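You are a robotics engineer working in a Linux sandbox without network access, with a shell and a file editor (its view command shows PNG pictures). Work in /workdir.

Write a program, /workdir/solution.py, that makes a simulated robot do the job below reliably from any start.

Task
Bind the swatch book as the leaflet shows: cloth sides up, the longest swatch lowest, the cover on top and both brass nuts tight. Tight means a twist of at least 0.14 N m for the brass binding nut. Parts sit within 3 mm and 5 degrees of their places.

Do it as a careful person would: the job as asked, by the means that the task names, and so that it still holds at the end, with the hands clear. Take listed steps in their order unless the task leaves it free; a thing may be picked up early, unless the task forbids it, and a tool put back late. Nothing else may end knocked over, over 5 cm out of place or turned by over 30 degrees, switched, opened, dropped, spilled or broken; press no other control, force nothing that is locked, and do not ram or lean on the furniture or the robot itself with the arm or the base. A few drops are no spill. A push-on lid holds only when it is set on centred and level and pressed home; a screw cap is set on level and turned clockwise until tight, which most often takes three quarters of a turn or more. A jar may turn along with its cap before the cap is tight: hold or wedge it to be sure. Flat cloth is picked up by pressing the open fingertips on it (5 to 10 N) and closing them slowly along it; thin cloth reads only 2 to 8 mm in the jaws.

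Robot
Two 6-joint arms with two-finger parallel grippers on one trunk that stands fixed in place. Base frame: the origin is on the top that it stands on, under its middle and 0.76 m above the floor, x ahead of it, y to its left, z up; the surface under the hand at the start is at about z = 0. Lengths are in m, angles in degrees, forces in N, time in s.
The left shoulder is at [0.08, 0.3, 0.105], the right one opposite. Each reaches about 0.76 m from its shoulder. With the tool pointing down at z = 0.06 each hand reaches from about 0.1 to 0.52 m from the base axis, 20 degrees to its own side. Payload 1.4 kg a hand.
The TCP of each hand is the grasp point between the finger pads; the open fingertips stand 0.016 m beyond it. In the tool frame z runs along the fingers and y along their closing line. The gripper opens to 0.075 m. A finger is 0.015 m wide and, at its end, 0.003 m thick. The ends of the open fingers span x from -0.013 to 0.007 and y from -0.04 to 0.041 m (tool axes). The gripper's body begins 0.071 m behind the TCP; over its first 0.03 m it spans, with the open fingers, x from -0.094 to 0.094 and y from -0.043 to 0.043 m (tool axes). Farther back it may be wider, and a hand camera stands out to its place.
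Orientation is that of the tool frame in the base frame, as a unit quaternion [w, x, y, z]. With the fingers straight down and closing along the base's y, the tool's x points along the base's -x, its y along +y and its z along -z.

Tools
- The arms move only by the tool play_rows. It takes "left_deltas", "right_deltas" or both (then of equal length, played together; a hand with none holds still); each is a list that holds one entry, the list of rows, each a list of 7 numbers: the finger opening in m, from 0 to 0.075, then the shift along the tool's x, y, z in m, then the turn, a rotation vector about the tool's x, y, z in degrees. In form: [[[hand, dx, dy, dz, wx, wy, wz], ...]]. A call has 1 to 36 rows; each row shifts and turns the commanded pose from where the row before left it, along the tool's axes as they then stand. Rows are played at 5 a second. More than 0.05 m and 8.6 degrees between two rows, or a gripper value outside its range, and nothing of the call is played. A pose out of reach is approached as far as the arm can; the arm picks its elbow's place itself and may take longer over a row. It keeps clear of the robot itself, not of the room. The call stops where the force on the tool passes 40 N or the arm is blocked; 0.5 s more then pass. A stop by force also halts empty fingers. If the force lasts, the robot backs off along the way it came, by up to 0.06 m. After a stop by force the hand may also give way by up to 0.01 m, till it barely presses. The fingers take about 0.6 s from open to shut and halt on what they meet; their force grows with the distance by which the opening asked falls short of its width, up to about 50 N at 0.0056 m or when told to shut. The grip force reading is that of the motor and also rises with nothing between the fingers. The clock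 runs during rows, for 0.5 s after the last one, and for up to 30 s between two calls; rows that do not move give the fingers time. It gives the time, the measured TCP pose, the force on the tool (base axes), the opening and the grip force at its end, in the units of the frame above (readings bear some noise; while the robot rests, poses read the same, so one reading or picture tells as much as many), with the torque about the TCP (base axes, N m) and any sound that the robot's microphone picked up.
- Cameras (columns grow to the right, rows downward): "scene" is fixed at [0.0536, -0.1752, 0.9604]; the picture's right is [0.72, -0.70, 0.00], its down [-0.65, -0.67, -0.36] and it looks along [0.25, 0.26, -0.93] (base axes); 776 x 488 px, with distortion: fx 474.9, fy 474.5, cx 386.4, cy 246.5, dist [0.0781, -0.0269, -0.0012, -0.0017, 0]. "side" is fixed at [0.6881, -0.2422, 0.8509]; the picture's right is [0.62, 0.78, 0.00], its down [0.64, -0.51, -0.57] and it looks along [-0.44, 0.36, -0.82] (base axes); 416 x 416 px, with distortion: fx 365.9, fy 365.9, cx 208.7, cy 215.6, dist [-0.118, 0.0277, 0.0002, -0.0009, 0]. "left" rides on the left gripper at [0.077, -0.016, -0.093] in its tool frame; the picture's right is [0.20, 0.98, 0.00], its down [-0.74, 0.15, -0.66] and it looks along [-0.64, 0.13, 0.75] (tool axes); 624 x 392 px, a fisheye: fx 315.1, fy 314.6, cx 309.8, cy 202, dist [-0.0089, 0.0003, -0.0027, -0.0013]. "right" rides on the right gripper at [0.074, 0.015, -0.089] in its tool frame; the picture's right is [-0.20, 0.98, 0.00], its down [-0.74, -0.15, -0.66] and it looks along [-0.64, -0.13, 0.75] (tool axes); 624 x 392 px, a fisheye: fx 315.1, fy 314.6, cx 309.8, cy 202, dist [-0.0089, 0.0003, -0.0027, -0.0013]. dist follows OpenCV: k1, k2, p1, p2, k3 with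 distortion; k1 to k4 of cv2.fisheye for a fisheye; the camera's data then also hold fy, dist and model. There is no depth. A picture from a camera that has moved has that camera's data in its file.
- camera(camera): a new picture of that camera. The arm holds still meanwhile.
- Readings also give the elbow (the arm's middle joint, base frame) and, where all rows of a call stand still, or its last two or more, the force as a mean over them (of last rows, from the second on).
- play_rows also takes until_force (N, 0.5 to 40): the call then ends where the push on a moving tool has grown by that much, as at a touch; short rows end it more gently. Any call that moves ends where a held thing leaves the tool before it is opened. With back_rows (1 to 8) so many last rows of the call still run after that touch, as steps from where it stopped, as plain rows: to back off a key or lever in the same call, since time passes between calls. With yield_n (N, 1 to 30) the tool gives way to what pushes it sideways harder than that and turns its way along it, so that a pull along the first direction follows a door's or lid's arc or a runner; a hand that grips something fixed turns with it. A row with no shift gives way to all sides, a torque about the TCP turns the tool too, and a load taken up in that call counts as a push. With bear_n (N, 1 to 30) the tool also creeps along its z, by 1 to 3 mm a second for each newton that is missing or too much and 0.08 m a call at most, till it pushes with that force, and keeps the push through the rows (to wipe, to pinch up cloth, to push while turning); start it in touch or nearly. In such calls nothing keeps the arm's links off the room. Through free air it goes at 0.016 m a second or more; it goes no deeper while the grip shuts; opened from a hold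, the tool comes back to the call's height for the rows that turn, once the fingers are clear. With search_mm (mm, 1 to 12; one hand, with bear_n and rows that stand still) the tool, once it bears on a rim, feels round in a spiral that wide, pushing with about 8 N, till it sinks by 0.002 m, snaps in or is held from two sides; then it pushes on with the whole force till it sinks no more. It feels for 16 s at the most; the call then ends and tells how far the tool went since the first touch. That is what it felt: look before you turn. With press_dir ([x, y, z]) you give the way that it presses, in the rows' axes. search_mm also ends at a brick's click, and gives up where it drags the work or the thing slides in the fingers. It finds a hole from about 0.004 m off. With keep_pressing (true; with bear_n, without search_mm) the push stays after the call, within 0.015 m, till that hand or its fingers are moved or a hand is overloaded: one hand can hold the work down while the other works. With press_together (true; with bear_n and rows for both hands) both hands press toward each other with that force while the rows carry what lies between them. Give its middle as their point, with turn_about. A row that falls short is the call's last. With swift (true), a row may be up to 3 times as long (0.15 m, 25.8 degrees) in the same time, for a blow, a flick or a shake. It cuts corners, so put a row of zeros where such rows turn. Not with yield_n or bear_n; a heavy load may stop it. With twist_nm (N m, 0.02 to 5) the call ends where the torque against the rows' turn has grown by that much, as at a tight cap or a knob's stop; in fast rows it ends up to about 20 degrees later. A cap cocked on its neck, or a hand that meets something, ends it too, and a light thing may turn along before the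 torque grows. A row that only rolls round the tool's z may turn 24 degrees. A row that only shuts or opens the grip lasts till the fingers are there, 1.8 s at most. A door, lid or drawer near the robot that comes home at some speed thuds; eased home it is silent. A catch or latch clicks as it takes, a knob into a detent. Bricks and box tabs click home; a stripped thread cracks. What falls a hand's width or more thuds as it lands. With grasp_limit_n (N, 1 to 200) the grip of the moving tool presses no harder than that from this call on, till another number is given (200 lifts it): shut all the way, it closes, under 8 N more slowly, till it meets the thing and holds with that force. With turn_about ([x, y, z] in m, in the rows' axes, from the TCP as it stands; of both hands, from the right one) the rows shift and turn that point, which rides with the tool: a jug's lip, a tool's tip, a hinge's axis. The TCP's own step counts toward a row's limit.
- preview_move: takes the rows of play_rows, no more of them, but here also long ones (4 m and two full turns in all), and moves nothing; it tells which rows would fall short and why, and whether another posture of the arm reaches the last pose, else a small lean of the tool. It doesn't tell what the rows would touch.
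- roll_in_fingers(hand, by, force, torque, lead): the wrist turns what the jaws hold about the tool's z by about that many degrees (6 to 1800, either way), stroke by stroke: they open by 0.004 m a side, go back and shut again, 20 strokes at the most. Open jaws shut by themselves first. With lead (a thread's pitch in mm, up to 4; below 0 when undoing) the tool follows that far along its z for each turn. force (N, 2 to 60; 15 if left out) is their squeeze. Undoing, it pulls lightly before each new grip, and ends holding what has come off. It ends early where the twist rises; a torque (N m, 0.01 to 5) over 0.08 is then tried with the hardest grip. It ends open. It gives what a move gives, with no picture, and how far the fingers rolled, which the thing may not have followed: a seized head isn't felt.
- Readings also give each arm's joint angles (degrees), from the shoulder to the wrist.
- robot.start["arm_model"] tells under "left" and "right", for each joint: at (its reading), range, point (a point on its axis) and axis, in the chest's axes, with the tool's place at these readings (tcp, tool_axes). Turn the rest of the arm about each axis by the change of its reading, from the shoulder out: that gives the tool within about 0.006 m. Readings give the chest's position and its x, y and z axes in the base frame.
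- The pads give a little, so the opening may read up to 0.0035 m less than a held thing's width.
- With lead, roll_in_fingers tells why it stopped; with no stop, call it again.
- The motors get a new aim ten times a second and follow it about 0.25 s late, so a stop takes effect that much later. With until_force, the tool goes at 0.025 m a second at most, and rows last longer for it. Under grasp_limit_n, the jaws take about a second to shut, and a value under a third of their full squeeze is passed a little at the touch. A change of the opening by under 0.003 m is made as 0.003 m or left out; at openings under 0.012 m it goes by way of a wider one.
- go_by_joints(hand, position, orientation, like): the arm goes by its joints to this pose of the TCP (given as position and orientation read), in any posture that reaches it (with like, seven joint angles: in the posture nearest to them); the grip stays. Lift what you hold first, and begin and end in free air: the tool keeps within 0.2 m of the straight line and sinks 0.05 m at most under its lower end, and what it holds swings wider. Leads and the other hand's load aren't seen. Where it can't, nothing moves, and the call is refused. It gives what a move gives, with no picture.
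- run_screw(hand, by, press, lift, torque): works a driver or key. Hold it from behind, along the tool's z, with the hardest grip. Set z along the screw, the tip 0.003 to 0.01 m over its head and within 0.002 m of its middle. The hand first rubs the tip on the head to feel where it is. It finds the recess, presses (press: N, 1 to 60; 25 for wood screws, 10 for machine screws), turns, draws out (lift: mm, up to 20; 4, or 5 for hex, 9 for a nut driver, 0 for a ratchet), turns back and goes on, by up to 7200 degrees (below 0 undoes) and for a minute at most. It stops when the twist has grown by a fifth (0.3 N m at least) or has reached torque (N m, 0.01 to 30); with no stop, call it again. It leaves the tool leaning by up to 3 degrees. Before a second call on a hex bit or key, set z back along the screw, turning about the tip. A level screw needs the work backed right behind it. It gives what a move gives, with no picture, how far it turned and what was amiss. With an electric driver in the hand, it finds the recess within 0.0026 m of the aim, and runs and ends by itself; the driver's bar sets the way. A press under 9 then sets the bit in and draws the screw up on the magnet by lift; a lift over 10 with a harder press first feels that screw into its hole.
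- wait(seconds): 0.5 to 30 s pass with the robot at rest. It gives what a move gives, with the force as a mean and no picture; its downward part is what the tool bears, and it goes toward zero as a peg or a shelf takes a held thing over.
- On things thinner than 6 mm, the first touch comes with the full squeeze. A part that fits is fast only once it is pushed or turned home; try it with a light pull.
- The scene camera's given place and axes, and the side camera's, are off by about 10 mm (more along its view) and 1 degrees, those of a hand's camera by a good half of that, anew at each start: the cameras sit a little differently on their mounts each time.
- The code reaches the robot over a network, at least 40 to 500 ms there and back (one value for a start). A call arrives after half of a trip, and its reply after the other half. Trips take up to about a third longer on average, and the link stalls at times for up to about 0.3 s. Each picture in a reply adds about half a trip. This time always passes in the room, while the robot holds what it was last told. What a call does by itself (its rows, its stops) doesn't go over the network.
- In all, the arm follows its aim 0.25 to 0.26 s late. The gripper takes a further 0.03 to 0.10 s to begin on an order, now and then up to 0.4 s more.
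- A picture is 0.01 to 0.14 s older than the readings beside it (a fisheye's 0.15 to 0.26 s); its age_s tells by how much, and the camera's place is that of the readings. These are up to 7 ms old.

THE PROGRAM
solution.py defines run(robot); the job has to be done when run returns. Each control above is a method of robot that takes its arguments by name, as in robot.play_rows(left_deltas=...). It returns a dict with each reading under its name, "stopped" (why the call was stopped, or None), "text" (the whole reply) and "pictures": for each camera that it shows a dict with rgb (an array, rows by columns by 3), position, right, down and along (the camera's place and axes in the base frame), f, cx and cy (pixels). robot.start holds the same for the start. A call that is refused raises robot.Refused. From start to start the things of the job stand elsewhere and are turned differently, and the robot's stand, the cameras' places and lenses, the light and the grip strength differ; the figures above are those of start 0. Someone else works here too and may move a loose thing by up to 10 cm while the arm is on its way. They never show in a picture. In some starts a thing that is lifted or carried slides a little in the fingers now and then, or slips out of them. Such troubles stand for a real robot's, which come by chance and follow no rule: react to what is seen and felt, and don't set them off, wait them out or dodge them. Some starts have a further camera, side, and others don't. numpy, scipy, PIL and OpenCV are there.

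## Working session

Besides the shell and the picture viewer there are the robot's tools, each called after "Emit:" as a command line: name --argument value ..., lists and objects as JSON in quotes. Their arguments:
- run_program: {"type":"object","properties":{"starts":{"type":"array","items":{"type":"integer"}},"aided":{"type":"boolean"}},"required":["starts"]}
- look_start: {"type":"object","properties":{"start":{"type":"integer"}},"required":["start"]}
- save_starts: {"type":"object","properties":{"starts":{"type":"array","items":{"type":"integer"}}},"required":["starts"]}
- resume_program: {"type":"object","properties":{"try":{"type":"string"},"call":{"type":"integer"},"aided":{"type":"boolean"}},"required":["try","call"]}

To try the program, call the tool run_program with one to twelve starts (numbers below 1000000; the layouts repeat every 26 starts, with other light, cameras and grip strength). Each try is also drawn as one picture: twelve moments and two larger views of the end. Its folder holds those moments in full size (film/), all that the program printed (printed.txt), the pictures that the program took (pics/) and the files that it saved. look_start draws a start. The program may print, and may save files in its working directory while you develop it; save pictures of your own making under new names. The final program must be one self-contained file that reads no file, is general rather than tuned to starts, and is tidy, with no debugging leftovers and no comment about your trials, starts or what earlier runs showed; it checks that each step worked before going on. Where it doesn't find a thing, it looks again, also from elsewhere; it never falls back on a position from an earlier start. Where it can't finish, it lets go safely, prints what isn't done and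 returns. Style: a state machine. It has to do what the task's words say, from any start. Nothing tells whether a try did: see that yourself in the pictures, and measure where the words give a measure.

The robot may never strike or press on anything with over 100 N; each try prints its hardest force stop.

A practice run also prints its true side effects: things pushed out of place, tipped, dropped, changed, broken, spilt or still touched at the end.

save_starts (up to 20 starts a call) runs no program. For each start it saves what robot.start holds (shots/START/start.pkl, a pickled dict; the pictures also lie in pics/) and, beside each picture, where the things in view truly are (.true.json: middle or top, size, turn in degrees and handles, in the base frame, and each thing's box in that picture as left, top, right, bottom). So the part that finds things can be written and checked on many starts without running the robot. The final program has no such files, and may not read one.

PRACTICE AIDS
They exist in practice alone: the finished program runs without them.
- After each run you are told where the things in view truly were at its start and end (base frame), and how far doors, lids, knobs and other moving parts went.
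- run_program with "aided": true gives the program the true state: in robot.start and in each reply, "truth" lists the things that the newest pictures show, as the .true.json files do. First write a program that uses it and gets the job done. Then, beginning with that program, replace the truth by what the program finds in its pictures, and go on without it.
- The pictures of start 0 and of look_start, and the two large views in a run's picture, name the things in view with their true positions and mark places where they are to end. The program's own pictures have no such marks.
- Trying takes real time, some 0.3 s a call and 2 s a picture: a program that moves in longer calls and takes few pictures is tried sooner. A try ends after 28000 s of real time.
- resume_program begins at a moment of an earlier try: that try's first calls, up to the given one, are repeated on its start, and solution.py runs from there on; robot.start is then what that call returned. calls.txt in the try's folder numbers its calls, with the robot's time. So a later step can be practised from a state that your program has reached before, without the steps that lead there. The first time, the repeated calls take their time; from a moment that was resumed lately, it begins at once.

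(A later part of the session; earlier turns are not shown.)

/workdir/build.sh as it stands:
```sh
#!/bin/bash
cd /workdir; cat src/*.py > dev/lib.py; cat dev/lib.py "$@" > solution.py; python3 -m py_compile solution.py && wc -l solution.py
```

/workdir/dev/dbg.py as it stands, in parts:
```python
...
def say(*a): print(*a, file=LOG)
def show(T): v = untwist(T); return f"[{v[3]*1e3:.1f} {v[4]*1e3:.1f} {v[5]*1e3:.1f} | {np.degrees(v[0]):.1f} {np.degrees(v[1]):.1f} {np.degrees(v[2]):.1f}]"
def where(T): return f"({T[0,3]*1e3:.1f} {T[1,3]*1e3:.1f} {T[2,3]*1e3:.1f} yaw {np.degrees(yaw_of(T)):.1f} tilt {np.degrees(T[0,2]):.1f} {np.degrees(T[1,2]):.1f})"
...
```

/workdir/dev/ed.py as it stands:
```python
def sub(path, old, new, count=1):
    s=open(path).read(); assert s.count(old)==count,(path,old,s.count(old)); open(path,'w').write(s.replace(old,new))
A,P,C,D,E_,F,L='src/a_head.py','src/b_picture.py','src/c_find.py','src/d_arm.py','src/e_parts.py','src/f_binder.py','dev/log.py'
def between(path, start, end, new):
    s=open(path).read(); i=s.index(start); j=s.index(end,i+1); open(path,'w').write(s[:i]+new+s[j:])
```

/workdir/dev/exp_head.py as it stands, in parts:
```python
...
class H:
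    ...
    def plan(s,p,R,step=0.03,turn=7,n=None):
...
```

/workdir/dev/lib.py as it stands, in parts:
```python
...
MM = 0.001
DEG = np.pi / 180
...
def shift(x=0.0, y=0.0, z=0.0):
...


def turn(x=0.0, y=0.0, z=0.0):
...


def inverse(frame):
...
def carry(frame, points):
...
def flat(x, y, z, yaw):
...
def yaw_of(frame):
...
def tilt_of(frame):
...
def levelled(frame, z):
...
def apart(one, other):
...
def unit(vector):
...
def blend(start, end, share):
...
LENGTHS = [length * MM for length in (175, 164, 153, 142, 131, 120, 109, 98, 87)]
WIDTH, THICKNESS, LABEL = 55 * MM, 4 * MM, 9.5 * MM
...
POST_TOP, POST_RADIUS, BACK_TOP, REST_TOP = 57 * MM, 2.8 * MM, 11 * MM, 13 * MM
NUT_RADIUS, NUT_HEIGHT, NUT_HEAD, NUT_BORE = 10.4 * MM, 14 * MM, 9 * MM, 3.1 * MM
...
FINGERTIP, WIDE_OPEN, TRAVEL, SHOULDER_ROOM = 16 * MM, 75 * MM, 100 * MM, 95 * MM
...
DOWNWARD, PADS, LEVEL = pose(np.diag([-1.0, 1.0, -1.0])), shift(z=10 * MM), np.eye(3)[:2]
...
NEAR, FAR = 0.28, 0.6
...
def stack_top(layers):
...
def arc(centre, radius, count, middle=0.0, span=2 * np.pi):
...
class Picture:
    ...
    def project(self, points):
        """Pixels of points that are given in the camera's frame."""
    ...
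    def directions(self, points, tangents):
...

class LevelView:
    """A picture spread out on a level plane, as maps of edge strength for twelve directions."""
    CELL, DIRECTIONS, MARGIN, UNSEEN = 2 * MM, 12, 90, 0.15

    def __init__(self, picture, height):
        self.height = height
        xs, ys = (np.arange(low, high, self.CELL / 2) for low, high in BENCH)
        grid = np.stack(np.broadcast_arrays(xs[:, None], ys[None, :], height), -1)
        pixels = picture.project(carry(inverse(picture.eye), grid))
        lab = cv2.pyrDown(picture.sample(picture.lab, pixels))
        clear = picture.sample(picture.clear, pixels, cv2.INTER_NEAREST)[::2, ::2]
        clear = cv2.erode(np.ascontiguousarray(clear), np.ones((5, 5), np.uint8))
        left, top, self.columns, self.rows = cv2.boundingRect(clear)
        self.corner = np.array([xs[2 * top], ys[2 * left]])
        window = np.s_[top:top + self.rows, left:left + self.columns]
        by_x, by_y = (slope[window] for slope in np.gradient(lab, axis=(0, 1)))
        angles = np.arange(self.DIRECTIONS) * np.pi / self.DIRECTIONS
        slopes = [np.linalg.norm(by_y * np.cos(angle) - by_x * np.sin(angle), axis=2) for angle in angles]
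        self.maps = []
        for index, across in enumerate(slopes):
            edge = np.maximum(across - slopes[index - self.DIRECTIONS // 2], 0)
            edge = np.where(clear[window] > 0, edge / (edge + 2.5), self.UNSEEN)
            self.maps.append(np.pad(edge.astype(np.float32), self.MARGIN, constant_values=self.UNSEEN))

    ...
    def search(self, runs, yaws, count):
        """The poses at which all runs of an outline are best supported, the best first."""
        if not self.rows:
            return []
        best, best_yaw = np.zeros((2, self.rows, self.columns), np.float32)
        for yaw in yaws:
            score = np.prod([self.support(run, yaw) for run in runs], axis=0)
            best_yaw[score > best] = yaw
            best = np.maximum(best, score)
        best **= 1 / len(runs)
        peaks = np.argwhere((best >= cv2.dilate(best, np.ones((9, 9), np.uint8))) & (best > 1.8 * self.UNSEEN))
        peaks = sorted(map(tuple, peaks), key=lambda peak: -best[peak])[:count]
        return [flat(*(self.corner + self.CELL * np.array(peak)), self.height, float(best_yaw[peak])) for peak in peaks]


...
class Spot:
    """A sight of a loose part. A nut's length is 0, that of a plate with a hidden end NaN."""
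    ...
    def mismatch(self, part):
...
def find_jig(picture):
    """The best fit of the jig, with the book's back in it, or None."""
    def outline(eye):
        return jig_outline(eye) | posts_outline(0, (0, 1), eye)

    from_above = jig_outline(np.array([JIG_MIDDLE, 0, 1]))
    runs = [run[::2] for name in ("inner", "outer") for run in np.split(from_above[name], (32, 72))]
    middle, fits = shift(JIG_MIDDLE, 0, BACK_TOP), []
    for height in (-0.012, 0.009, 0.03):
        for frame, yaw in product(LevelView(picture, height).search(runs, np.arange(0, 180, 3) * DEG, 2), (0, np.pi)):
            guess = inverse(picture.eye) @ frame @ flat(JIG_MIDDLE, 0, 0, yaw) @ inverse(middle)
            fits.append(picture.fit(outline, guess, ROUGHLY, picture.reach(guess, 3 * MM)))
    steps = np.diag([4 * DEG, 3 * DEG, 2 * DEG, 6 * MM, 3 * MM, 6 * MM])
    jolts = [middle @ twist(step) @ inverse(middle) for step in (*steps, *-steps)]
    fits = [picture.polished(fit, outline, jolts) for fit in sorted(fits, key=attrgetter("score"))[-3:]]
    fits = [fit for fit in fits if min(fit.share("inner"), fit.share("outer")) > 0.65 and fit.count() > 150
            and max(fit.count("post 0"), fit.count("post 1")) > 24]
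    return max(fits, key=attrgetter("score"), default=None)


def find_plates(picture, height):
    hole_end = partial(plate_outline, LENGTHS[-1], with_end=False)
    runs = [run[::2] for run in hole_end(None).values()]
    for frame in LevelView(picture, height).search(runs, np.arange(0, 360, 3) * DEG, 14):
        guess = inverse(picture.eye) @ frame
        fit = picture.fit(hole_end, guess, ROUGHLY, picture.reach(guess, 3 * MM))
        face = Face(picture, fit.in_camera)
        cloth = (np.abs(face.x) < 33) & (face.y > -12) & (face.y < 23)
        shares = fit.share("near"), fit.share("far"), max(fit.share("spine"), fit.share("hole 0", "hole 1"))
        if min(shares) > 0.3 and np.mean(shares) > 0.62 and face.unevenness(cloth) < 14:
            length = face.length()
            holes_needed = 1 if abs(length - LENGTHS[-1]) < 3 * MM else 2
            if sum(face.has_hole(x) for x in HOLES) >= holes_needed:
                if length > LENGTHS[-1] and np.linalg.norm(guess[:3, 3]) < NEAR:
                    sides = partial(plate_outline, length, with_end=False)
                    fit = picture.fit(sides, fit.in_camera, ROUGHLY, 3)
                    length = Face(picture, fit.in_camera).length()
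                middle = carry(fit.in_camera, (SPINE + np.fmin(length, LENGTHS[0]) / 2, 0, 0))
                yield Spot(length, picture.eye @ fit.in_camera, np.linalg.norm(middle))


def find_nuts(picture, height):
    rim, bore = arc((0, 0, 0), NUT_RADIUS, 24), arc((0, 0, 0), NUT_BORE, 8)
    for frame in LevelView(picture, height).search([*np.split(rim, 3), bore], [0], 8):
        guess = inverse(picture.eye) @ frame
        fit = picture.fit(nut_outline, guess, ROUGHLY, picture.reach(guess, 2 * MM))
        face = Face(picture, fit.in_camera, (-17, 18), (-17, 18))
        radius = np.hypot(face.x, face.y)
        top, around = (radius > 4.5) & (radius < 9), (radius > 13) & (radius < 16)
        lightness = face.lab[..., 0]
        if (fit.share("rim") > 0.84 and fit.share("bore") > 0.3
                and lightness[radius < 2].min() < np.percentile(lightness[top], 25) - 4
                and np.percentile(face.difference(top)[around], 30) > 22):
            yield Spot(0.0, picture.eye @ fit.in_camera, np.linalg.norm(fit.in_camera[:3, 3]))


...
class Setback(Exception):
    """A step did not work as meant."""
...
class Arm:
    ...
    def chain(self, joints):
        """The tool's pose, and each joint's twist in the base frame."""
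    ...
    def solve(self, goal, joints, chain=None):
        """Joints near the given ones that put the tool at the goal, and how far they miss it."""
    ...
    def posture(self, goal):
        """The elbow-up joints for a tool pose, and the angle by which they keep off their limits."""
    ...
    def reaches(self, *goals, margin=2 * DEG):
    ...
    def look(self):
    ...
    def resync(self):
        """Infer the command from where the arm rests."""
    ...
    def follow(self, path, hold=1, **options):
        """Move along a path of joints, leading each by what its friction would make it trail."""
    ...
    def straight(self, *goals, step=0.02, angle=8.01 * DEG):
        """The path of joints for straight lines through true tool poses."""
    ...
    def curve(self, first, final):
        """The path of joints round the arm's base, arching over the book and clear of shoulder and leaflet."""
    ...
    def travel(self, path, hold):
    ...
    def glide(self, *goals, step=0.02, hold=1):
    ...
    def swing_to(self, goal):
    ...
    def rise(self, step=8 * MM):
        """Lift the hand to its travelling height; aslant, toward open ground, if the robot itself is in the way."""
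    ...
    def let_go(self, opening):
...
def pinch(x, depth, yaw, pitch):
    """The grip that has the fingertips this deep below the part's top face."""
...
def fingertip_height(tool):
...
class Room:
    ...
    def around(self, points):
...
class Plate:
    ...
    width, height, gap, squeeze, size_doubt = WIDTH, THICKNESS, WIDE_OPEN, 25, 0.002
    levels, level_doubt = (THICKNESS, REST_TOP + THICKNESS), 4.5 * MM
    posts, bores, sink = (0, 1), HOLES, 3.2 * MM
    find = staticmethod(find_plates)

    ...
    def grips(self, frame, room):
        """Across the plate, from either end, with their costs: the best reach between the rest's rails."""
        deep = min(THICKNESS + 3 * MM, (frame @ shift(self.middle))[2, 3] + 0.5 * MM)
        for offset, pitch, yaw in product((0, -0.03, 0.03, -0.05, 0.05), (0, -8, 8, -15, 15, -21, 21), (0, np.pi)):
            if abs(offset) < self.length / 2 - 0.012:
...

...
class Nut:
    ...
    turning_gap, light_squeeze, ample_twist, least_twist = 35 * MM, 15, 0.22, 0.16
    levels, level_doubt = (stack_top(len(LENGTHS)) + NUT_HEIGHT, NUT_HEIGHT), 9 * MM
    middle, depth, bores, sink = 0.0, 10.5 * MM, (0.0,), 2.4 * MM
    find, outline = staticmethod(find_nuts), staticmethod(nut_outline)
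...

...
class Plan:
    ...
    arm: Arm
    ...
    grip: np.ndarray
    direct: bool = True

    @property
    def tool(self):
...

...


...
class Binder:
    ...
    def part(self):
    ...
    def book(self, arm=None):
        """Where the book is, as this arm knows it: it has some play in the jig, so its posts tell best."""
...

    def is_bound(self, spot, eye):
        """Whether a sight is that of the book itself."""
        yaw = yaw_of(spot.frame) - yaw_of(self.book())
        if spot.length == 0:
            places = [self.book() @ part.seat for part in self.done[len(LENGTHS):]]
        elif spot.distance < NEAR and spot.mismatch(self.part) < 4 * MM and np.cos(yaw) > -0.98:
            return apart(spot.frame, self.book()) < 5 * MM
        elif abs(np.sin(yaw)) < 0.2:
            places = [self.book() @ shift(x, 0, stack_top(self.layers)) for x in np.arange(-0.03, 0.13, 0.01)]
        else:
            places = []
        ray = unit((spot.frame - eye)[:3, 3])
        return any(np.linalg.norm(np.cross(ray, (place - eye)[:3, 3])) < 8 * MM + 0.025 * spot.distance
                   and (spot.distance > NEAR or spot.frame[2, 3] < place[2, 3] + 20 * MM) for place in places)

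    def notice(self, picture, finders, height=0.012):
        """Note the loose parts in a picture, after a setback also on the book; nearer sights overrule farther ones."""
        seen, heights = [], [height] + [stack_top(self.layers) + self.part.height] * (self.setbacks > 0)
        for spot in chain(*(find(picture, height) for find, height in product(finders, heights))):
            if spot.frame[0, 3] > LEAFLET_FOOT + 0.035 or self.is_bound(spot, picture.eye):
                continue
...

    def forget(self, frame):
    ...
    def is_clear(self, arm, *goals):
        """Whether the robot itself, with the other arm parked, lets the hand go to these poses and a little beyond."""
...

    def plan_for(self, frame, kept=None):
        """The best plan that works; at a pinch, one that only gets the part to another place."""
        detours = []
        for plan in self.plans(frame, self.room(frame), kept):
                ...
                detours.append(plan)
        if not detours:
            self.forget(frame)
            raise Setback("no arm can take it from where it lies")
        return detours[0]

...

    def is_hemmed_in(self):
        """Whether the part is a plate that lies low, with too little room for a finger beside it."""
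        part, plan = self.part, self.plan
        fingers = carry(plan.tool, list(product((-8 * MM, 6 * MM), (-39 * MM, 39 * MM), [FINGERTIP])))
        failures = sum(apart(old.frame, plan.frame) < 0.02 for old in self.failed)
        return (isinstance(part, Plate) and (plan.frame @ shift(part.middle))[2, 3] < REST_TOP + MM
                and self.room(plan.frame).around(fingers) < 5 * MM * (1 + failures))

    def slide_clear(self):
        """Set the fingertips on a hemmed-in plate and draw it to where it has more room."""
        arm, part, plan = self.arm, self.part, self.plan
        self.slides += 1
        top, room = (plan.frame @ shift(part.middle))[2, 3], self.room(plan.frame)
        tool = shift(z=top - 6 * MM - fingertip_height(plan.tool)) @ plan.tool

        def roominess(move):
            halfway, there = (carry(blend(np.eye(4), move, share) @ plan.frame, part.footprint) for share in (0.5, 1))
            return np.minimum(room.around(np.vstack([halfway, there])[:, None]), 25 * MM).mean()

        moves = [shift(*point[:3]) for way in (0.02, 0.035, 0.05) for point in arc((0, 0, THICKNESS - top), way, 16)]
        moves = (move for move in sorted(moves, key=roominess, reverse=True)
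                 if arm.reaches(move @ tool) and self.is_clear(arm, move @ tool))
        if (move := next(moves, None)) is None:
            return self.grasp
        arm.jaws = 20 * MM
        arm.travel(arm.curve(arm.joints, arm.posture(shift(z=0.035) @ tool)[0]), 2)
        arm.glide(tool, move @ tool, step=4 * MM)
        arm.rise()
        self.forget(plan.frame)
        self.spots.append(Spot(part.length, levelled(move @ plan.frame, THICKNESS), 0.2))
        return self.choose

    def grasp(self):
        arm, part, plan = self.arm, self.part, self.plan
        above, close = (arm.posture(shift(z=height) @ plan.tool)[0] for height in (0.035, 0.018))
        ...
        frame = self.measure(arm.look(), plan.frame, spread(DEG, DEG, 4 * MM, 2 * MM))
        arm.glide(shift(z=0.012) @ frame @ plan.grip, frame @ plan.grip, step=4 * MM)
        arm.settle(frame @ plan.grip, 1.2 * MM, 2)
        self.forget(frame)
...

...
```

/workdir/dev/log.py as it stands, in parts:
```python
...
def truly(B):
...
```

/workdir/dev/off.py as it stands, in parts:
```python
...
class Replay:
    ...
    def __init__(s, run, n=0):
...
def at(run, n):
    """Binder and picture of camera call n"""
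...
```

```bash
cd /workdir && cat > /tmp/e4.py <<'EOF'
exec(open('/workdir/dev/ed.py').read())
sub(C, '''class LevelView:
    """A picture spread out on a level plane, as maps of edge strength for twelve directions."""''', '''class PlaneView:
    """A picture spread out on a plane, as maps of edge strength for twelve directions."""''')
sub(C, '''    def __init__(self, picture, height):
        self.height = height
''', '''    def __init__(self, picture, plane):
        self.plane = plane
''')
sub(C, '''ys[None, :], height), -1)
        pixels = picture.project(carry(inverse(picture.eye), grid))
''', '''ys[None, :], 0), -1)
        pixels = picture.project(carry(inverse(picture.eye) @ plane, grid))
''')
sub(C, '''        return [flat(*(self.corner + self.CELL * np.array(peak)), self.height, float(best_yaw[peak])) for peak in peaks]
''', '''        return [self.plane @ flat(*(self.corner + self.CELL * np.array(peak)), 0, best_yaw[peak]) for peak in peaks]
''')
sub(C, '''        best, best_yaw = np.zeros((2, self.rows, self.columns), np.float32)
''', '''        best, best_yaw = np.zeros((2, self.rows, self.columns))
''')
sub(C, '''    for height in (-0.012, 0.009, 0.03):
        for frame, yaw in product(LevelView(picture, height).search(runs, np.arange(0, 180, 3) * DEG, 2), (0, np.pi)):
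''', '''    for plane in (shift(z=-0.012), shift(z=0.009), shift(z=0.03)):
        for frame, yaw in product(PlaneView(picture, plane).search(runs, np.arange(0, 180, 3) * DEG, 2), (0, np.pi)):
''')
sub(C, 'def find_plates(picture, height):', 'def find_plates(picture, plane):')
sub(C, 'def find_nuts(picture, height):', 'def find_nuts(picture, plane):')
sub(C, 'LevelView(picture, height)', 'PlaneView(picture, plane)', 2)
sub(F, '''    def notice(self, picture, finders, height=0.012):
        """Note the loose parts in a picture, after a setback also on the book; nearer sights overrule farther ones."""
        seen, heights = [], [height] + [stack_top(self.layers) + self.part.height] * (self.setbacks > 0)
        for spot in chain(*(find(picture, height) for find, height in product(finders, heights))):
''', '''    def planes(self, height):
        """Where to search: at this height, and after a setback also on the book and, for a plate, leaning on it."""
        yield shift(z=height)
        if self.setbacks:
            top = stack_top(self.layers) + self.part.height
            yield shift(z=top)
            for side, slope in product((-1, 1), self.part.slopes):
                edge = self.book() @ shift(0, side * WIDTH / 2, top)
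                yield edge @ turn(x=-side * slope * DEG) @ inverse(levelled(edge, 0))

    def notice(self, picture, finders, height=0.012):
        """Note the loose parts in a picture; nearer sights overrule farther ones."""
        seen = []
        for spot in chain(*(find(picture, plane) for find, plane in product(finders, self.planes(height)))):
''')
sub(E_, '''    levels, level_doubt = (THICKNESS, REST_TOP + THICKNESS), 4.5 * MM
''', '''    levels, level_doubt, slopes = (THICKNESS, REST_TOP + THICKNESS), 4.5 * MM, (15, 30, 45)
''')
sub(E_, '''    levels, level_doubt = (stack_top(len(LENGTHS)) + NUT_HEIGHT, NUT_HEIGHT), 9 * MM
''', '''    levels, level_doubt, slopes = (stack_top(len(LENGTHS)) + NUT_HEIGHT, NUT_HEIGHT), 9 * MM, ()
''')
EOF
python3 /tmp/e4.py && ./build.sh && cat > /tmp/t8.py <<'EOF'
exec(open('/workdir/dev/off.py').read())
import time
for run,calls in (('036_start32',(165,167,184,196,198,200,202,204)),('036_start167',(222,226,228,230,232,234,245,246))):
    for n in calls:
        B,p=at(run,n); t=time.time(); out=[]
        for i,plane in enumerate(B.planes(.012)):
            for s in find_plates(p,plane):
                if not B.is_bound(s,p.eye) and (i>1 or s.mismatch(B.part)<.006): out.append(f"{i}:{s.length*1e3:.0f}{where(s.frame@shift(B.part.middle,0,-.002))}")
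        print(run,n,f'{time.time()-t:.0f}s',truly(B),*[o for o in out if abs(float(o.split('(')[1].split()[0])-300)<70 and abs(float(o.split('(')[1].split()[1])-110)<130],sep='\n   ')
EOF
python3 /tmp/t8.py
```

```text
1828 solution.py
036_start32
   165
   5s
   TRUE(330 84 16 yaw -90 tilt 31)
   6:128(327.5 86.4 19.9 yaw -91.4 tilt 30.2 -0.5)
   6:120(277.6 92.1 45.2 yaw -91.4 tilt 25.6 -0.7)
036_start32
   167
   7s
   TRUE(330 84 16 yaw -90 tilt 31)
   5:128(271.3 80.9 44.4 yaw -90.9 tilt 13.0 -0.4)
   6:132(329.1 86.0 16.5 yaw -91.4 tilt 29.2 -0.2)
036_start32
   184
   6s
   TRUE(330 84 16 yaw -90 tilt 31)
   5:128(270.9 81.5 44.9 yaw -90.5 tilt 13.4 -0.5)
   6:132(328.7 87.1 16.2 yaw -91.1 tilt 29.4 -0.1)
036_start32
   196
   5s
   TRUE(330 84 16 yaw -90 tilt 31)
036_start32
   198
   6s
   TRUE(330 84 16 yaw -90 tilt 31)
036_start32
   200
   6s
   TRUE(330 84 16 yaw -90 tilt 31)
   6:126(329.2 91.9 17.6 yaw -91.7 tilt 29.5 0.7)
036_start32
   202
   6s
   TRUE(330 84 16 yaw -90 tilt 31)
   6:128(327.8 90.7 17.5 yaw -91.1 tilt 29.6 0.6)
036_start32
   204
   5s
   TRUE(330 84 16 yaw -90 tilt 31)
036_start167
   222
   6s
   TRUE(330 141 23 yaw -95 tilt 30)
   6:122(329.3 141.5 22.1 yaw -94.0 tilt 27.7 0.7)
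036_start167
   226
   7s
   TRUE(330 141 23 yaw -95 tilt 30)
036_start167
   228
   8s
   TRUE(330 141 23 yaw -95 tilt 30)
   6:120(324.6 149.6 31.0 yaw -94.4 tilt 27.4 1.9)
036_start167
   230
   8s
   TRUE(330 141 23 yaw -95 tilt 30)
036_start167
   232
   7s
   TRUE(330 141 23 yaw -95 tilt 30)
036_start167
   234
   5s
   TRUE(330 141 23 yaw -95 tilt 30)
   6:114(317.5 147.3 37.3 yaw -94.9 tilt 27.9 3.6)
036_start167
   245
   8s
   TRUE(330 141 23 yaw -95 tilt 30)
   5:131(337.8 160.5 48.3 yaw -97.6 tilt 20.8 0.2)
   5:96(355.3 89.9 4.1 yaw -98.9 tilt 10.4 -1.3)
   6:121(324.7 153.3 35.3 yaw -95.6 tilt 29.4 1.9)
   6:95(348.1 85.0 -3.7 yaw -99.6 tilt 26.9 0.9)
   7:128(318.5 149.7 29.4 yaw -94.5 tilt 40.4 1.9)
   7:94(342.1 80.9 -9.8 yaw -98.0 tilt 40.6 0.7)
036_start167
   246
   8s
   TRUE(330 141 23 yaw -95 tilt 30)
   5:118(349.8 164.0 14.5 yaw -95.2 tilt 21.6 0.1)
   6:118(347.6 162.0 22.4 yaw -95.0 tilt 23.9 -0.1)
```

```bash
cd /workdir && cat > /tmp/e5.py <<'EOF'
exec(open('/workdir/dev/ed.py').read())
between(F, '    def is_bound(self, spot, eye):', '    def planes(self, height):', '''    def is_bound(self, spot, eye):
        """Whether a sight is that of the book itself: if so, the line of sight passes close by its place there."""
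        yaw, margin = yaw_of(spot.frame) - yaw_of(self.book()), 8 * MM + 0.025 * spot.distance
        if spot.length == 0:
            places = [self.book() @ part.seat for part in self.done[len(LENGTHS):]]
        elif spot.distance < NEAR and spot.mismatch(self.part) < 6 * MM and np.cos(yaw) > -0.98:
            places, margin = [self.book() @ shift(z=stack_top(self.layers + 0.5))], 6 * MM
        elif abs(np.sin(yaw)) < 0.2:
            places = [self.book() @ shift(x, 0, stack_top(self.layers)) for x in np.arange(-0.03, 0.13, 0.01)]
        else:
            places = []
        ray = unit((spot.frame - eye)[:3, 3])
        return any(np.linalg.norm(np.cross(ray, (place - eye)[:3, 3])) < margin
                   and (spot.distance > NEAR or spot.frame[2, 3] < place[2, 3] + 25 * MM) for place in places)

''')
sub(F, '''    def planes(self, height):
        """Where to search: at this height, and after a setback also on the book and, for a plate, leaning on it."""
        yield shift(z=height)
        if self.setbacks:
            top = stack_top(self.layers) + self.part.height
            yield shift(z=top)
            for side, slope in product((-1, 1), self.part.slopes):
''', '''    def planes(self, eye, height):
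        """Where to search: at this height, and after a setback also on the book and, from near by, leaning on it."""
        top = stack_top(self.layers) + self.part.height
        yield shift(z=height)
        if self.setbacks:
            yield shift(z=top)
        if self.setbacks and np.linalg.norm((self.book() - eye)[:3, 3]) < NEAR:
            for side, slope in product((-1, 1), self.part.slopes):
''')
sub(F, '''        seen = []
        for spot in chain(*(find(picture, plane) for find, plane in product(finders, self.planes(height)))):
''', '''        seen, planes = [], self.planes(picture.eye, height)
        for spot in chain(*(find(picture, plane) for find, plane in product(finders, planes))):
''')
sub(E_, '''        deep = min(THICKNESS + 3 * MM, (frame @ shift(self.middle))[2, 3] + 0.5 * MM)
''', '''        lower_side = carry(frame, [(self.middle, side * WIDTH / 2, 0) for side in (-1, 1)])[:, 2].min()
        deep = np.clip(lower_side + 0.5 * MM, THICKNESS, THICKNESS + 3 * MM)
''')
sub(F, '''        arm.glide(shift(z=0.012) @ frame @ plan.grip, frame @ plan.grip, step=4 * MM)
''', '''        if self.setbacks and isinstance(part, Plate):
            arm.jaws = part.width + 9 * MM
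        arm.glide(frame @ shift(z=0.012) @ plan.grip, frame @ plan.grip, step=4 * MM)
''')
EOF
python3 /tmp/e5.py && cat > /tmp/tail_r.py <<'EOF'
RESUME='/workdir/runs/036_start32/cp/161.pkl'
_t2=Binder.tick_off
def _stop(B):
    r=_t2(B); B.steps=1000; return r
Binder.tick_off=_stop
EOF
./build.sh dev/dbg.py dev/log.py /tmp/tail_r.py; cat > /tmp/t9.py <<'EOF'
exec(open('/workdir/dev/off.py').read())
for run,n in (('036_start32',165),('036_start32',167),('036_start167',222)):
    B,p=at(run,n); B.setbacks=1
    S=[s for s in B.notice(p,[find_plates]) if s.mismatch(B.part)<.006]
    B.is_clear=lambda *a:True
    for s in S:
        B.plan=B.plan_for(s.frame); print(np.degrees(B.plan.arm.posture(B.plan.tool)[0]).round(), B.is_hemmed_in(), where(inverse(B.plan.frame)@B.plan.tool))
EOF
python3 /tmp/t9.py
```

```text
1944 solution.py
    seen 128@(329,115,21,-91)Traceback (most recent call last):
  File "/tmp/t9.py", line 7, in <module>
    B.plan=B.plan_for(s.frame); print(np.degrees(B.plan.arm.posture(B.plan.tool)[0]).round(), B.is_hemmed_in(), where(inverse(B.plan.frame)@B.plan.tool))
           ~~~~~~~~~~^^^^^^^^^
  File "lib_all", line 1880, in g
  File "lib_all", line 1396, in plan_for
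Setback: no arm can take it from where it lies
```

```bash
cd /workdir && cat > /tmp/t10.py <<'EOF'
exec(open('/workdir/dev/off.py').read())
B,p=at('036_start32',165); part=B.part
for jy in (0.01,.06,.11,.19):
  for side in (1,-1):
    line=f'y{jy} side{side:+d} '
    for lean in (10,20,30,40,50):
        frame=flat(.28+side*.05,jy+.022,.018,-np.pi/2)@turn(x=-side*lean*DEG)@shift(-part.middle)
        ok=[]
        for a in B.arms.values():
            for yaw in (0,np.pi):
                P=[pt for pt in (0,-8,8,-15,15,-21,21) if a.reaches(frame@pinch(part.middle,.004,yaw,pt*DEG),shift(z=.045)@frame@pinch(part.middle,.004,yaw,pt*DEG))]
                if P: ok.append(f"{a.side[0]}{'SR'[yaw>0]}{P[0]}")
        line+=f'| {lean}: '+','.join(ok)+' '
    print(line)
frame=flat(.33,.084,.018,-np.pi/2)@turn(x=-30*DEG)@shift(-part.middle)
print(frame[:3,2])
for a in B.arms.values():
    for yaw in (0,np.pi):
        for pt in (-21,0,21):
            j,r=a.posture(frame@pinch(part.middle,.004,yaw,pt*DEG)); print(a.side,yaw>0,pt,np.degrees(j).round(),round(np.degrees(r),1))
EOF
python3 /tmp/t10.py
```

```text
y0.01 side+1 | 10: lS-8,rR-8 | 20: lS-21,rR-15 | 30:  | 40:  | 50:  
y0.01 side-1 | 10: lS0,rR0 | 20: lS0,rR0 | 30: lS0,rR0 | 40: lS0,rR0 | 50: lS0,rR0 
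y0.06 side+1 | 10: lS-8,lR15,rR-15 | 20: lS-21,lR15,rR-21 | 30:  | 40:  | 50:  
y0.06 side-1 | 10: lS0,rR0 | 20: lS0,rR0 | 30: lS0,rR0 | 40: lS0,rR0 | 50: lS0,rR0 
y0.11 side+1 | 10: lS0,lR0,rR-21 | 20: lS-21,lR15 | 30:  | 40:  | 50:  
y0.11 side-1 | 10: lS0,rR0 | 20: lS0,rR0 | 30: lS0,rR0 | 40: lS0,rR0 | 50: lS0,rR0 
y0.19 side+1 | 10: lS0,lR0 | 20: lR21 | 30:  | 40:  | 50:  
y0.19 side-1 | 10: lS0,lR0,rR-21 | 20: lS0,rR-15 | 30: lS8,rR-15 | 40: lS15,rR-15 | 50: lS21,rR-8 
[0.5  0.   0.87]
left False -21 [ 27.  45.  71.  88.  60. -61.] 0.3
left False 0 [ 35.  58.  48. 105.  76. -58.] -17.3
left False 21 [ 42.  79.  15. 129.  90. -54.] -inf
left True -21 [ 33.  59.  47. 116.  95. 119.] -28.0
left True 0 [ 25.  46.  71.  97.  80. 113.] -9.0
left True 21 [ 18.  38.  89.  81.  63. 108.] 6.7
right False -21 [ 49.  77.  11. 124.  82. 132.] -inf
right False 0 [ 44.  68.  26. 106.  69. 130.] -18.4
right False 21 [ 39.  44.  75.  68.  54. 132.] -13.9
right True -21 [ 45.  63.  33.  86.  53. -41.] 1.5
right True 0 [ 50.  76.  11. 109.  66. -43.] -inf
right True 21 [ 55.  79.  11. 118.  79. -43.] -inf
```

```bash
cd /workdir && cat > /tmp/e6.py <<'EOF'
exec(open('/workdir/dev/ed.py').read())
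sub(F, '''        if not detours:
            self.forget(frame)
''', '''        if not detours and tilt_of(frame) > 5 * DEG:
            return replace(self.plan_for(self.laid_level(frame), kept), leans=True)
        if not detours:
            self.forget(frame)
''')
sub(F, '''    def plan_for(self, frame, kept=None):
        """The best plan that works; at a pinch, one that only gets the part to another place."""
''', '''    def laid_level(self, frame):
        middle = frame @ shift(self.part.middle)
        return levelled(middle, middle[2, 3]) @ shift(-self.part.middle)

    def plan_for(self, frame, kept=None):
        """The best plan that works; at a pinch, one that only gets the part to another place, or that ignores its lean."""
''')
sub(E_, '''    direct: bool = True
''', '''    direct: bool = True
    leans: bool = False
''')
between(F, '    def is_hemmed_in(self):', '    def grasp(self):', '''    def is_hemmed_in(self):
        """Whether the part is a plate that leans too far, or lies low with too little room for a finger beside it."""
        part, plan = self.part, self.plan
        fingers = carry(plan.tool, list(product((-8 * MM, 6 * MM), (-35 * MM, 35 * MM), [FINGERTIP])))
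        failures = sum(apart(old.frame, plan.frame) < 0.02 for old in self.failed)
        is_low = (plan.frame @ shift(part.middle))[2, 3] < REST_TOP + MM
        is_cramped = self.room(plan.frame).around(fingers) < 5 * MM * (1 + failures)
        return isinstance(part, Plate) and (plan.leans or is_low and is_cramped)

    def slide_clear(self):
        """Set the fingertips on a hemmed-in plate and draw it to where it has more room."""
        arm, part, frame = self.arm, self.part, self.laid_level(self.plan.frame)
        self.slides += 1
        room, tool = self.room(frame), frame @ self.plan.grip
        tool = shift(z=frame[2, 3] - 6 * MM - fingertip_height(tool)) @ tool

        def roominess(move):
            halfway, there = (carry(blend(np.eye(4), move, share) @ frame, part.footprint) for share in (0.5, 1))
            return np.minimum(room.around(np.vstack([halfway, there])[:, None]), 25 * MM).mean()

        ways = np.vstack([arc((0, 0, THICKNESS - frame[2, 3]), way, 16) for way in (0.02, 0.035, 0.05)])
        moves = (move for move in sorted((shift(*way[:3]) for way in ways), key=roominess, reverse=True)
                 if arm.reaches(move @ tool) and self.is_clear(arm, move @ tool))
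        if (move := next(moves, None)) is None:
            return self.grasp
        arm.jaws = 12 * MM
        arm.travel(arm.curve(arm.joints, arm.posture(shift(z=0.045) @ tool)[0]), 2)
        arm.glide(tool, move @ tool, step=4 * MM)
        arm.rise()
        self.forget(frame)
        self.spots.append(Spot(part.length, move @ frame, 0.2))
        return self.choose

''')
EOF
python3 /tmp/e6.py && sed -i 's/^def show(/def show(/' dev/dbg.py && cat >> dev/log.py <<'EOF'
_glide = Arm.glide
def glide(A, *goals, **k):
    r = _glide(A, *goals, **k)
    if sys._getframe(1).f_code.co_name == 'slide_clear':
        say('    slide', where(goals[0]), '->', where(goals[-1]), 'ended', where(A.tool), 'F', A.force)
    return r
Arm.glide = glide
EOF
./build.sh dev/dbg.py dev/log.py /tmp/tail_r.py; python3 /tmp/t9.py
```

```text
1959 solution.py
    seen 128@(329,115,21,-91)
    plan left (329.3 114.8 21.6 yaw -91.4 tilt 0.0 0.0) S 0  over 0
    plan left (329.3 114.8 21.6 yaw -91.4 tilt 0.0 0.0) S 0  over 0
[ 42.  29.  90.  66.  92. -48.] True (28.5 0.0 9.0 yaw 180.0 tilt 0.0 0.0)
    seen 132@(331,115,18,-91)
    plan left (330.8 114.5 18.2 yaw -91.4 tilt 0.0 0.0) S 0  over 0
    plan left (330.8 114.5 18.2 yaw -91.4 tilt 0.0 0.0) S 0  over 0
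[ 42.  30.  90.  66.  92. -48.] True (28.5 0.0 9.0 yaw -180.0 tilt 0.0 0.0)
    seen 86@(384,117,18,-102) 120@(280,160,42,-92) 122@(332,164,23,-94)
    plan left (279.8 160.0 41.9 yaw -92.1 tilt 11.9 -4.6) S 0  over 0
[ 42.  18. 103.  69.  86. -46.] False (23.0 0.0 9.0 yaw 180.0 tilt -0.0 -0.0)
    plan left (331.8 164.4 22.6 yaw -94.0 tilt 27.7 0.7) R -21  over 0
[  8.  25. 107.  67.  65.  97.] False (17.3 -0.8 7.9 yaw -2.3 tilt 20.5 5.6)
```

Emit:
resume_program --try "036_start32" --call 161 --aided true

```text
start 32: the program ran to its end; ended at 804 s after 161 calls; force stops 0; side effects: none; picture: runs/037_start32/film.png
truly, at the start (base frame, m): blue canvas swatch middle [0.37, -0.21, 0.015], turned -109.0 degrees; beige canvas swatch middle [0.193, 0.281, 0.015], turned -68.0 degrees; green canvas swatch middle [0.429, 0.377, 0.015], turned -68.0 degrees; yellow canvas swatch middle [0.209, -0.155, 0.015], turned -109.0 degrees; red canvas swatch middle [0.272, 0.313, 0.015], turned -68.0 degrees; grey canvas swatch middle [0.451, -0.237, 0.015], turned -109.0 degrees; teal canvas swatch middle [0.29, -0.182, 0.015], turned -109.0 degrees; orange canvas swatch middle [0.35, 0.345, 0.015], turned -68.0 degrees; swatch book cover middle [0.415, 0.027, 0.015], turned -84.0 degrees; brass binding nut middle [0.132, 0.077, 0.007], turned 136.0 degrees; brass binding nut middle [0.378, 0.181, 0.007], turned -71.0 degrees; swatch rest middle [0.311, 0.329, 0.007], turned -68.0 degrees; rain hood middle [0.36, -0.4, 0.016], turned 0.0 degrees; swatch rest middle [0.33, -0.196, 0.007], turned -109.0 degrees; cracked louver middle [0.23, -0.41, 0.017], turned 0.0 degrees; knurled hood nut middle [0.5, -0.49, 0.012], turned 0.0 degrees
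truly, at the end (base frame, m): blue canvas swatch middle [0.28, 0.064, 0.013], turned -90.0 degrees; beige canvas swatch middle [0.278, 0.069, 0.017], turned -90.0 degrees; green canvas swatch middle [0.278, 0.075, 0.021], turned -91.0 degrees; yellow canvas swatch middle [0.278, 0.081, 0.025], turned -92.0 degrees; red canvas swatch middle [0.339, 0.086, 0.008], turned -90.0 degrees; grey canvas swatch middle [0.451, -0.238, 0.015], turned -109.0 degrees; teal canvas swatch middle [0.29, -0.183, 0.015], turned -109.0 degrees; orange canvas swatch middle [0.35, 0.345, 0.015], turned -68.0 degrees; swatch book cover middle [0.415, 0.027, 0.015], turned -84.0 degrees; brass binding nut middle [0.132, 0.077, 0.007], turned 136.0 degrees; brass binding nut middle [0.378, 0.181, 0.007], turned -71.0 degrees; cracked louver middle [0.23, -0.41, 0.017], turned 0.0 degrees; scrap tray middle [0.215, -0.56, 0.014], turned 0.0 degrees; rain hood middle [0.36, -0.4, 0.016], turned 0.0 degrees; cover pole middle [0.38, -0.55, 0.099], turned 0.0 degrees; swatch rest middle [0.311, 0.329, 0.007], turned -68.0 degrees
Setback with the swatch of 131 mm: it is not in its place
Setback with the swatch of 131 mm: it is not where it was seen
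Setback with the swatch of 131 mm: it is not where it was seen
Setback with the swatch of 131 mm: it is not where it was seen
Setback with the swatch of 131 mm: it is not where it was seen
Setback with the swatch of 131 mm: the fingers did not close on it
Setback with the swatch of 131 mm: it is not where it was seen
Setback with the swatch of 131 mm: it is not where it was seen
Not done: the swatch of 131 mm, the swatch of 120 mm, the swatch of 109 mm, the swatch of 98 mm, the cover, the first nut, the second nut
```

```bash
cd /workdir; cut -c1-210 runs/037_start32/log.txt | grep -v "^    book\|seen $\|choose" | head -64
```

```text
   0.0 #161 recover [4] left
 330.6 #163 inspect [4] left
    flat False spine:18/18 near:37/37 far:37/37 hole 0:12/20 hole 1:6/20 end:9/14 [-0.4 0.4 -0.2 | 0.0 0.2 -0.1] TRUE(330 84 16 yaw -90 tilt 31)
    flat False spine:2/18 near:37/37 far:8/37 hole 0:4/20 hole 1:8/20 end:9/14 [0.6 -1.3 0.1 | 0.4 -0.1 -0.4] TRUE(330 84 16 yaw -90 tilt 31)
    seen 131@(331,112,16,-91)
  SETBACK it is not in its place
 336.4 #167 recover [4] left
    plan left (331.1 111.8 16.1 yaw -91.4 tilt 0.0 0.0) S 0  over 0
    plan left (331.1 111.8 16.1 yaw -91.4 tilt 0.0 0.0) S 0  over 0
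 350.6 #171 approach [4] left
    seen 131@(330,114,18,-91)
    measure (328.7 85.1 15.8 yaw -91.4 tilt 30.0 -1.2) spine:17/18 near:37/37 far:37/37 hole 0:20/20 hole 1:20/20 end:13/14 TRUE(330 84 16 yaw -90 tilt 31)
    plan left (330.4 113.6 17.5 yaw -91.4 tilt 0.0 0.0) S 0  over 0
    plan left (330.4 113.6 17.5 yaw -91.4 tilt 0.0 0.0) S 0  over 0
 366.2 #174 slide_clear [4] left
    slide (329.7 85.1 28.7 yaw 88.6 tilt 0.0 0.0) -> (378.7 94.9 15.2 yaw 88.6 tilt 0.0 0.0) ended (376.5 95.2 16.9 yaw 88.7 tilt -0.3 0.1) F [-2.8  1.  -0.6]
    plan left (379.4 123.3 4.0 yaw -91.4 tilt 0.0 0.0) S 0  over 0
 387.8 #179 approach [4] left
    seen 122@(333,116,13,-91) 86@(414,33,15,-85)
  SETBACK it is not where it was seen
 396.5 #183 recover [4] left
    plan right (447.5 -208.0 17.0 yaw -109.0 tilt 0.0 0.0) R 21  over 11
 404.9 #187 approach [4] left
    seen 120@(457,-217,15,-109) 109@(295,-167,15,-109)
    seen 118@(457,-219,18,-109)
  SETBACK it is not where it was seen
 428.0 #192 recover [4] right
    seen 99@(297,-184,25,-110)
 432.0 #195 survey [4] right
    seen 107@(290,-158,25,-110) 120@(448,-208,26,-110)
    seen 84@(411,42,19,-86) 0@(132,79,10,-0) 0@(380,183,9,0)
    seen 98@(347,358,11,-69) 126@(340,90,-18,-92)
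    plan left (340.0 90.1 17.0 yaw -91.7 tilt 0.0 0.0) S 0  over 0
 460.1 #205 approach [4] left
    seen 126@(331,114,9,-91)
    measure (330.7 85.2 8.4 yaw -91.4 tilt 2.9 1.7) spine:14/18 near:37/37 far:36/37 hole 0:8/20 hole 1:4/20 end:1/14 TRUE(334 85 10 yaw -90 tilt 16)
    plan left (331.5 113.7 9.5 yaw -91.4 tilt 2.9 1.7) S 0  over 0
 466.4 #208 slide_clear [4] left
    slide (330.8 85.2 21.6 yaw 88.6 tilt 0.0 0.0) -> (379.8 95.0 15.2 yaw 88.6 tilt 0.0 0.0) ended (374.7 97.8 16.9 yaw 88.5 tilt -1.3 0.2) F [-3.1  1.   1. ]
    plan left (380.5 123.5 4.0 yaw -91.4 tilt 0.0 0.0) S 0  over 0
 485.8 #213 approach [4] left
    seen 126@(335,117,12,-91) 86@(414,33,14,-85)
  SETBACK it is not where it was seen
 496.0 #217 recover [4] left
    plan right (447.9 -208.1 17.0 yaw -109.7 tilt 0.0 0.0) R 21  over 10
 504.0 #221 approach [4] left
    seen 119@(457,-217,15,-109) 109@(295,-167,15,-109)
    seen 118@(457,-219,17,-109) 90@(284,-83,34,91)
  SETBACK it is not where it was seen
 527.6 #226 recover [4] right
    seen 119@(457,-218,17,-109) 90@(284,-85,35,92)
 531.6 #229 survey [4] right
    seen 107@(291,-157,25,-110) 120@(446,-204,28,-108)
    seen 85@(412,41,22,-85)
    seen 128@(340,108,-5,-92) 0@(131,80,12,-0) 0@(380,181,6,0)
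    seen 98@(346,358,12,-69)
    plan right (339.9 107.5 17.0 yaw -91.6 tilt 0.0 0.0) R 8  over 0
 559.1 #239 approach [4] left
    seen 130@(333,117,11,-91) 85@(412,39,16,-84)
    measure (332.5 86.0 13.2 yaw -90.6 tilt 9.9 2.8) spine:13/18 near:37/37 far:37/37 hole 0:3/20 hole 1:5/20 end:12/14 TRUE(336 85 8 yaw -90 tilt 14)
    plan right (333.1 114.6 13.7 yaw -90.6 tilt 9.9 2.8) R 15  over 0
 574.7 #243 grasp [4] right
    measure (332.5 86.6 12.9 yaw -90.6 tilt 9.7 1.7) spine:3/18 near:37/37 far:35/37 hole 0:4/20 hole 1:1/20 end:10/12 TRUE(336 85 8 yaw -90 tilt 14)
    settled [-1.6 1.8 -9.7 | -0.0 -0.7 0.2] trim [-0.43  0.95  0.1  -0.7   0.03 -0.05]
```

```bash
cd /workdir && grep -n "measure\|SETBACK\|slide (" runs/037_start32/log.txt | tail -8 | cut -c1-200; grep camera runs/037_start32/calls.txt | awk '$1>176{printf "%s ",$1}'; echo; cat > /tmp/t11.py <<'EOF'
exec(open('/workdir/dev/off.py').read())
R=Replay('037_start32')
print([x[0] for x in R.R if x[1]=='camera'][:8], list(R.files.items())[:3])
EOF
python3 /tmp/t11.py; ls runs/037_start32/pics | head -4
```

```text
106:    slide (335.8 87.3 20.2 yaw -89.8 tilt -0.0 14.8) -> (384.8 97.1 15.7 yaw -89.8 tilt -0.0 14.8) ended (384.1 95.8 13.5 yaw -89.8 tilt -0.7 15.0) F [-3.5 -3.8 -0.4]
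115:    measure (338.9 90.4 4.2 yaw -90.1 tilt 13.0 0.3) spine:17/18 near:37/37 far:37/37 hole 0:17/20 hole 1:17/20 end:14/14 TRUE(337 85 8 yaw -90 tilt 13)
118:    slide (339.4 86.3 17.8 yaw -90.1 tilt 0.0 14.8) -> (388.4 96.0 15.7 yaw -90.1 tilt 0.0 14.8) ended (387.7 96.3 15.4 yaw -90.1 tilt -0.2 15.1) F [-4.9 -4.5 -0.5]
127:    measure (339.4 90.5 4.5 yaw -90.2 tilt 12.9 0.4) spine:16/18 near:37/37 far:37/37 hole 0:20/20 hole 1:17/20 end:14/14 TRUE(338 86 8 yaw -90 tilt 13)
130:    slide (339.9 86.4 18.1 yaw -90.2 tilt 0.0 14.8) -> (388.9 96.1 15.7 yaw -90.2 tilt 0.0 14.8) ended (389.3 96.1 17.6 yaw -90.1 tilt 0.0 15.2) F [-3.4 -3.4 -1.8]
139:    measure (338.5 92.9 4.1 yaw -89.9 tilt 12.8 -0.1) spine:18/18 near:24/37 far:37/37 hole 0:19/20 hole 1:16/20 end:13/14 TRUE(339 86 8 yaw -90 tilt 13)
142:    slide (338.9 88.7 17.7 yaw -89.9 tilt -0.0 14.8) -> (388.0 98.5 15.7 yaw -89.9 tilt -0.0 14.8) ended (388.0 97.9 18.1 yaw -89.8 tilt 0.2 15.0) F [-3.6 -3.1 -1.2]
152:  SETBACK it is not where it was seen
181 183 186 190 192 195 198 200 202 204 207 215 217 220 224 226 229 232 234 236 238 242 245 252 257 260 263 265 267 269 273 281 284 292 295 303 306 314 317 319 
[165, 167, 170, 173, 181, 183, 186, 190] [(165, '/workdir/runs/037_start32/pics/198_left.png'), (167, '/workdir/runs/037_start32/pics/200_left.png'), (170, '/workdir/runs/037_start32/pics/204_left.png')]
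198_left.json
198_left.png
200_left.json
200_left.png
```

```bash
cd /workdir && cat > /tmp/tail_x.py <<'EOF'
RESUME='/workdir/runs/036_start32/cp/161.pkl'
def true_plate(B):
    B.arm.look()
    x=[x for x in B.robot.truth if abs(x['size'][0]-B.part.length)<.002 and 'swatch' in x['name']][0]
    say('   ', truly(B)); return np.array(x['centre'])
def experiments(B):
    arm=B.arm; arm.let_go(.075); arm.rise()
    def view():
        arm.jaws=.075; arm.swing_to(flat(.33,.11,.10,-np.pi/2)@DOWNWARD); return true_plate(B)
    def drag(name,dx,z,jaws,yaw=-90,pitch=0,way=.025,**options):
        c=view(); say('EXP',name)
        if c[0]>.352: raise Setback('moved')
        tool=flat(c[0]+dx,c[1],0,yaw*DEG)@pinch(0,0,0,pitch*DEG); tool=shift(z=-fingertip_height(tool))@tool
        arm.jaws=jaws; arm.swing_to(shift(z=.07)@tool)
        arm.glide(shift(z=.03)@tool); arm.glide(shift(z=z)@tool,step=.004); say('    down',where(arm.tool),arm.force)
        arm.follow(arm.straight(shift(way,0,z-(arm.tool[2,3]-tool[2,3])*0)@tool,step=.003) if options else path(tool,z,way),2,**options); say('    dragged',where(arm.tool),arm.force)
        if options: arm.resync()
        arm.rise()
    def path(tool,z,way):
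        joints=arm.solve(shift(z=z)@tool,arm.joints)[0]; out=[]
        for s in np.linspace(0,way,9)[1:]:
            joints=arm.solve(shift(s,0,z)@tool,joints)[0]; out.append(joints)
        return out
    try:
        drag('first',0,.004,.012,way=.012)
        drag('deep mid',0,-.008,.012)
        drag('rail',-.012,-.002,0)
        drag('yaw0 open',-.008,-.002,.04,yaw=0)
        drag('yaw0 open pitch',-.008,-.002,.04,yaw=0,pitch=-15)
        drag('low',.015,-.01,0,way=.012)
        view()
    except Setback as e: say('END',e)
    B.steps=1000; B.todo=[]; return B.finish
experiments.__name__='recover'; Binder.recover=experiments
Binder.finish=lambda B:None
EOF
./build.sh dev/dbg.py dev/log.py /tmp/tail_x.py
```

```text
1989 solution.py
```

Emit:
resume_program --try "036_start32" --call 161 --aided true

```text
start 32: the program ran to its end; ended at 354 s after 14 calls; force stops 0; side effects: wj swatch red is still touched; picture: runs/038_start32/film.png
truly, at the start (base frame, m): blue canvas swatch middle [0.37, -0.21, 0.015], turned -109.0 degrees; beige canvas swatch middle [0.193, 0.281, 0.015], turned -68.0 degrees; green canvas swatch middle [0.429, 0.377, 0.015], turned -68.0 degrees; yellow canvas swatch middle [0.209, -0.155, 0.015], turned -109.0 degrees; red canvas swatch middle [0.272, 0.313, 0.015], turned -68.0 degrees; grey canvas swatch middle [0.451, -0.237, 0.015], turned -109.0 degrees; teal canvas swatch middle [0.29, -0.182, 0.015], turned -109.0 degrees; orange canvas swatch middle [0.35, 0.345, 0.015], turned -68.0 degrees; swatch book cover middle [0.415, 0.027, 0.015], turned -84.0 degrees; brass binding nut middle [0.132, 0.077, 0.007], turned 136.0 degrees; brass binding nut middle [0.378, 0.181, 0.007], turned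 -71.0 degrees; swatch rest middle [0.311, 0.329, 0.007], turned -68.0 degrees; rain hood middle [0.36, -0.4, 0.016], turned 0.0 degrees; swatch rest middle [0.33, -0.196, 0.007], turned -109.0 degrees; cracked louver middle [0.23, -0.41, 0.017], turned 0.0 degrees; knurled hood nut middle [0.5, -0.49, 0.012], turned 0.0 degrees
truly, at the end (base frame, m): blue canvas swatch middle [0.279, 0.063, 0.013], turned -90.0 degrees; beige canvas swatch middle [0.278, 0.069, 0.017], turned -90.0 degrees; green canvas swatch middle [0.278, 0.074, 0.021], turned -90.0 degrees; yellow canvas swatch middle [0.278, 0.08, 0.025], turned -90.0 degrees; red canvas swatch middle [0.326, 0.086, 0.016], turned -91.0 degrees; grey canvas swatch middle [0.451, -0.238, 0.015], turned -109.0 degrees; teal canvas swatch middle [0.29, -0.183, 0.015], turned -109.0 degrees; orange canvas swatch middle [0.35, 0.345, 0.015], turned -68.0 degrees; swatch book cover middle [0.415, 0.027, 0.015], turned -84.0 degrees; brass binding nut middle [0.132, 0.077, 0.007], turned 136.0 degrees; brass binding nut middle [0.378, 0.181, 0.007], turned -71.0 degrees; swatch book back middle [0.279, 0.061, 0.031], turned -90.0 degrees; swatch rest middle [0.415, 0.027, 0.007], turned -84.0 degrees; cracked louver middle [0.23, -0.41, 0.017], turned 0.0 degrees; swatch rest middle [0.311, 0.329, 0.007], turned -68.0 degrees; scrap tray middle [0.215, -0.56, 0.014], turned 0.0 degrees
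```

```bash
cd /workdir; cut -c1-200 $(ls -d runs/* | tail -1)/log.txt
```

```text
    TRUE(327 86 17 yaw -90 tilt 34)
EXP first
    down (331.0 86.2 37.7 yaw 89.9 tilt 2.0 -0.1) [ 0.5 -0.6  7.6]
    dragged (341.6 87.3 30.7 yaw 89.9 tilt 1.5 0.3) [-4.03  2.02  2.7 ]
    TRUE(326 86 16 yaw -90 tilt 32)
EXP deep mid
END the left arm was stopped: it fell short
END 354.2 175 previews 0 todo 0
```

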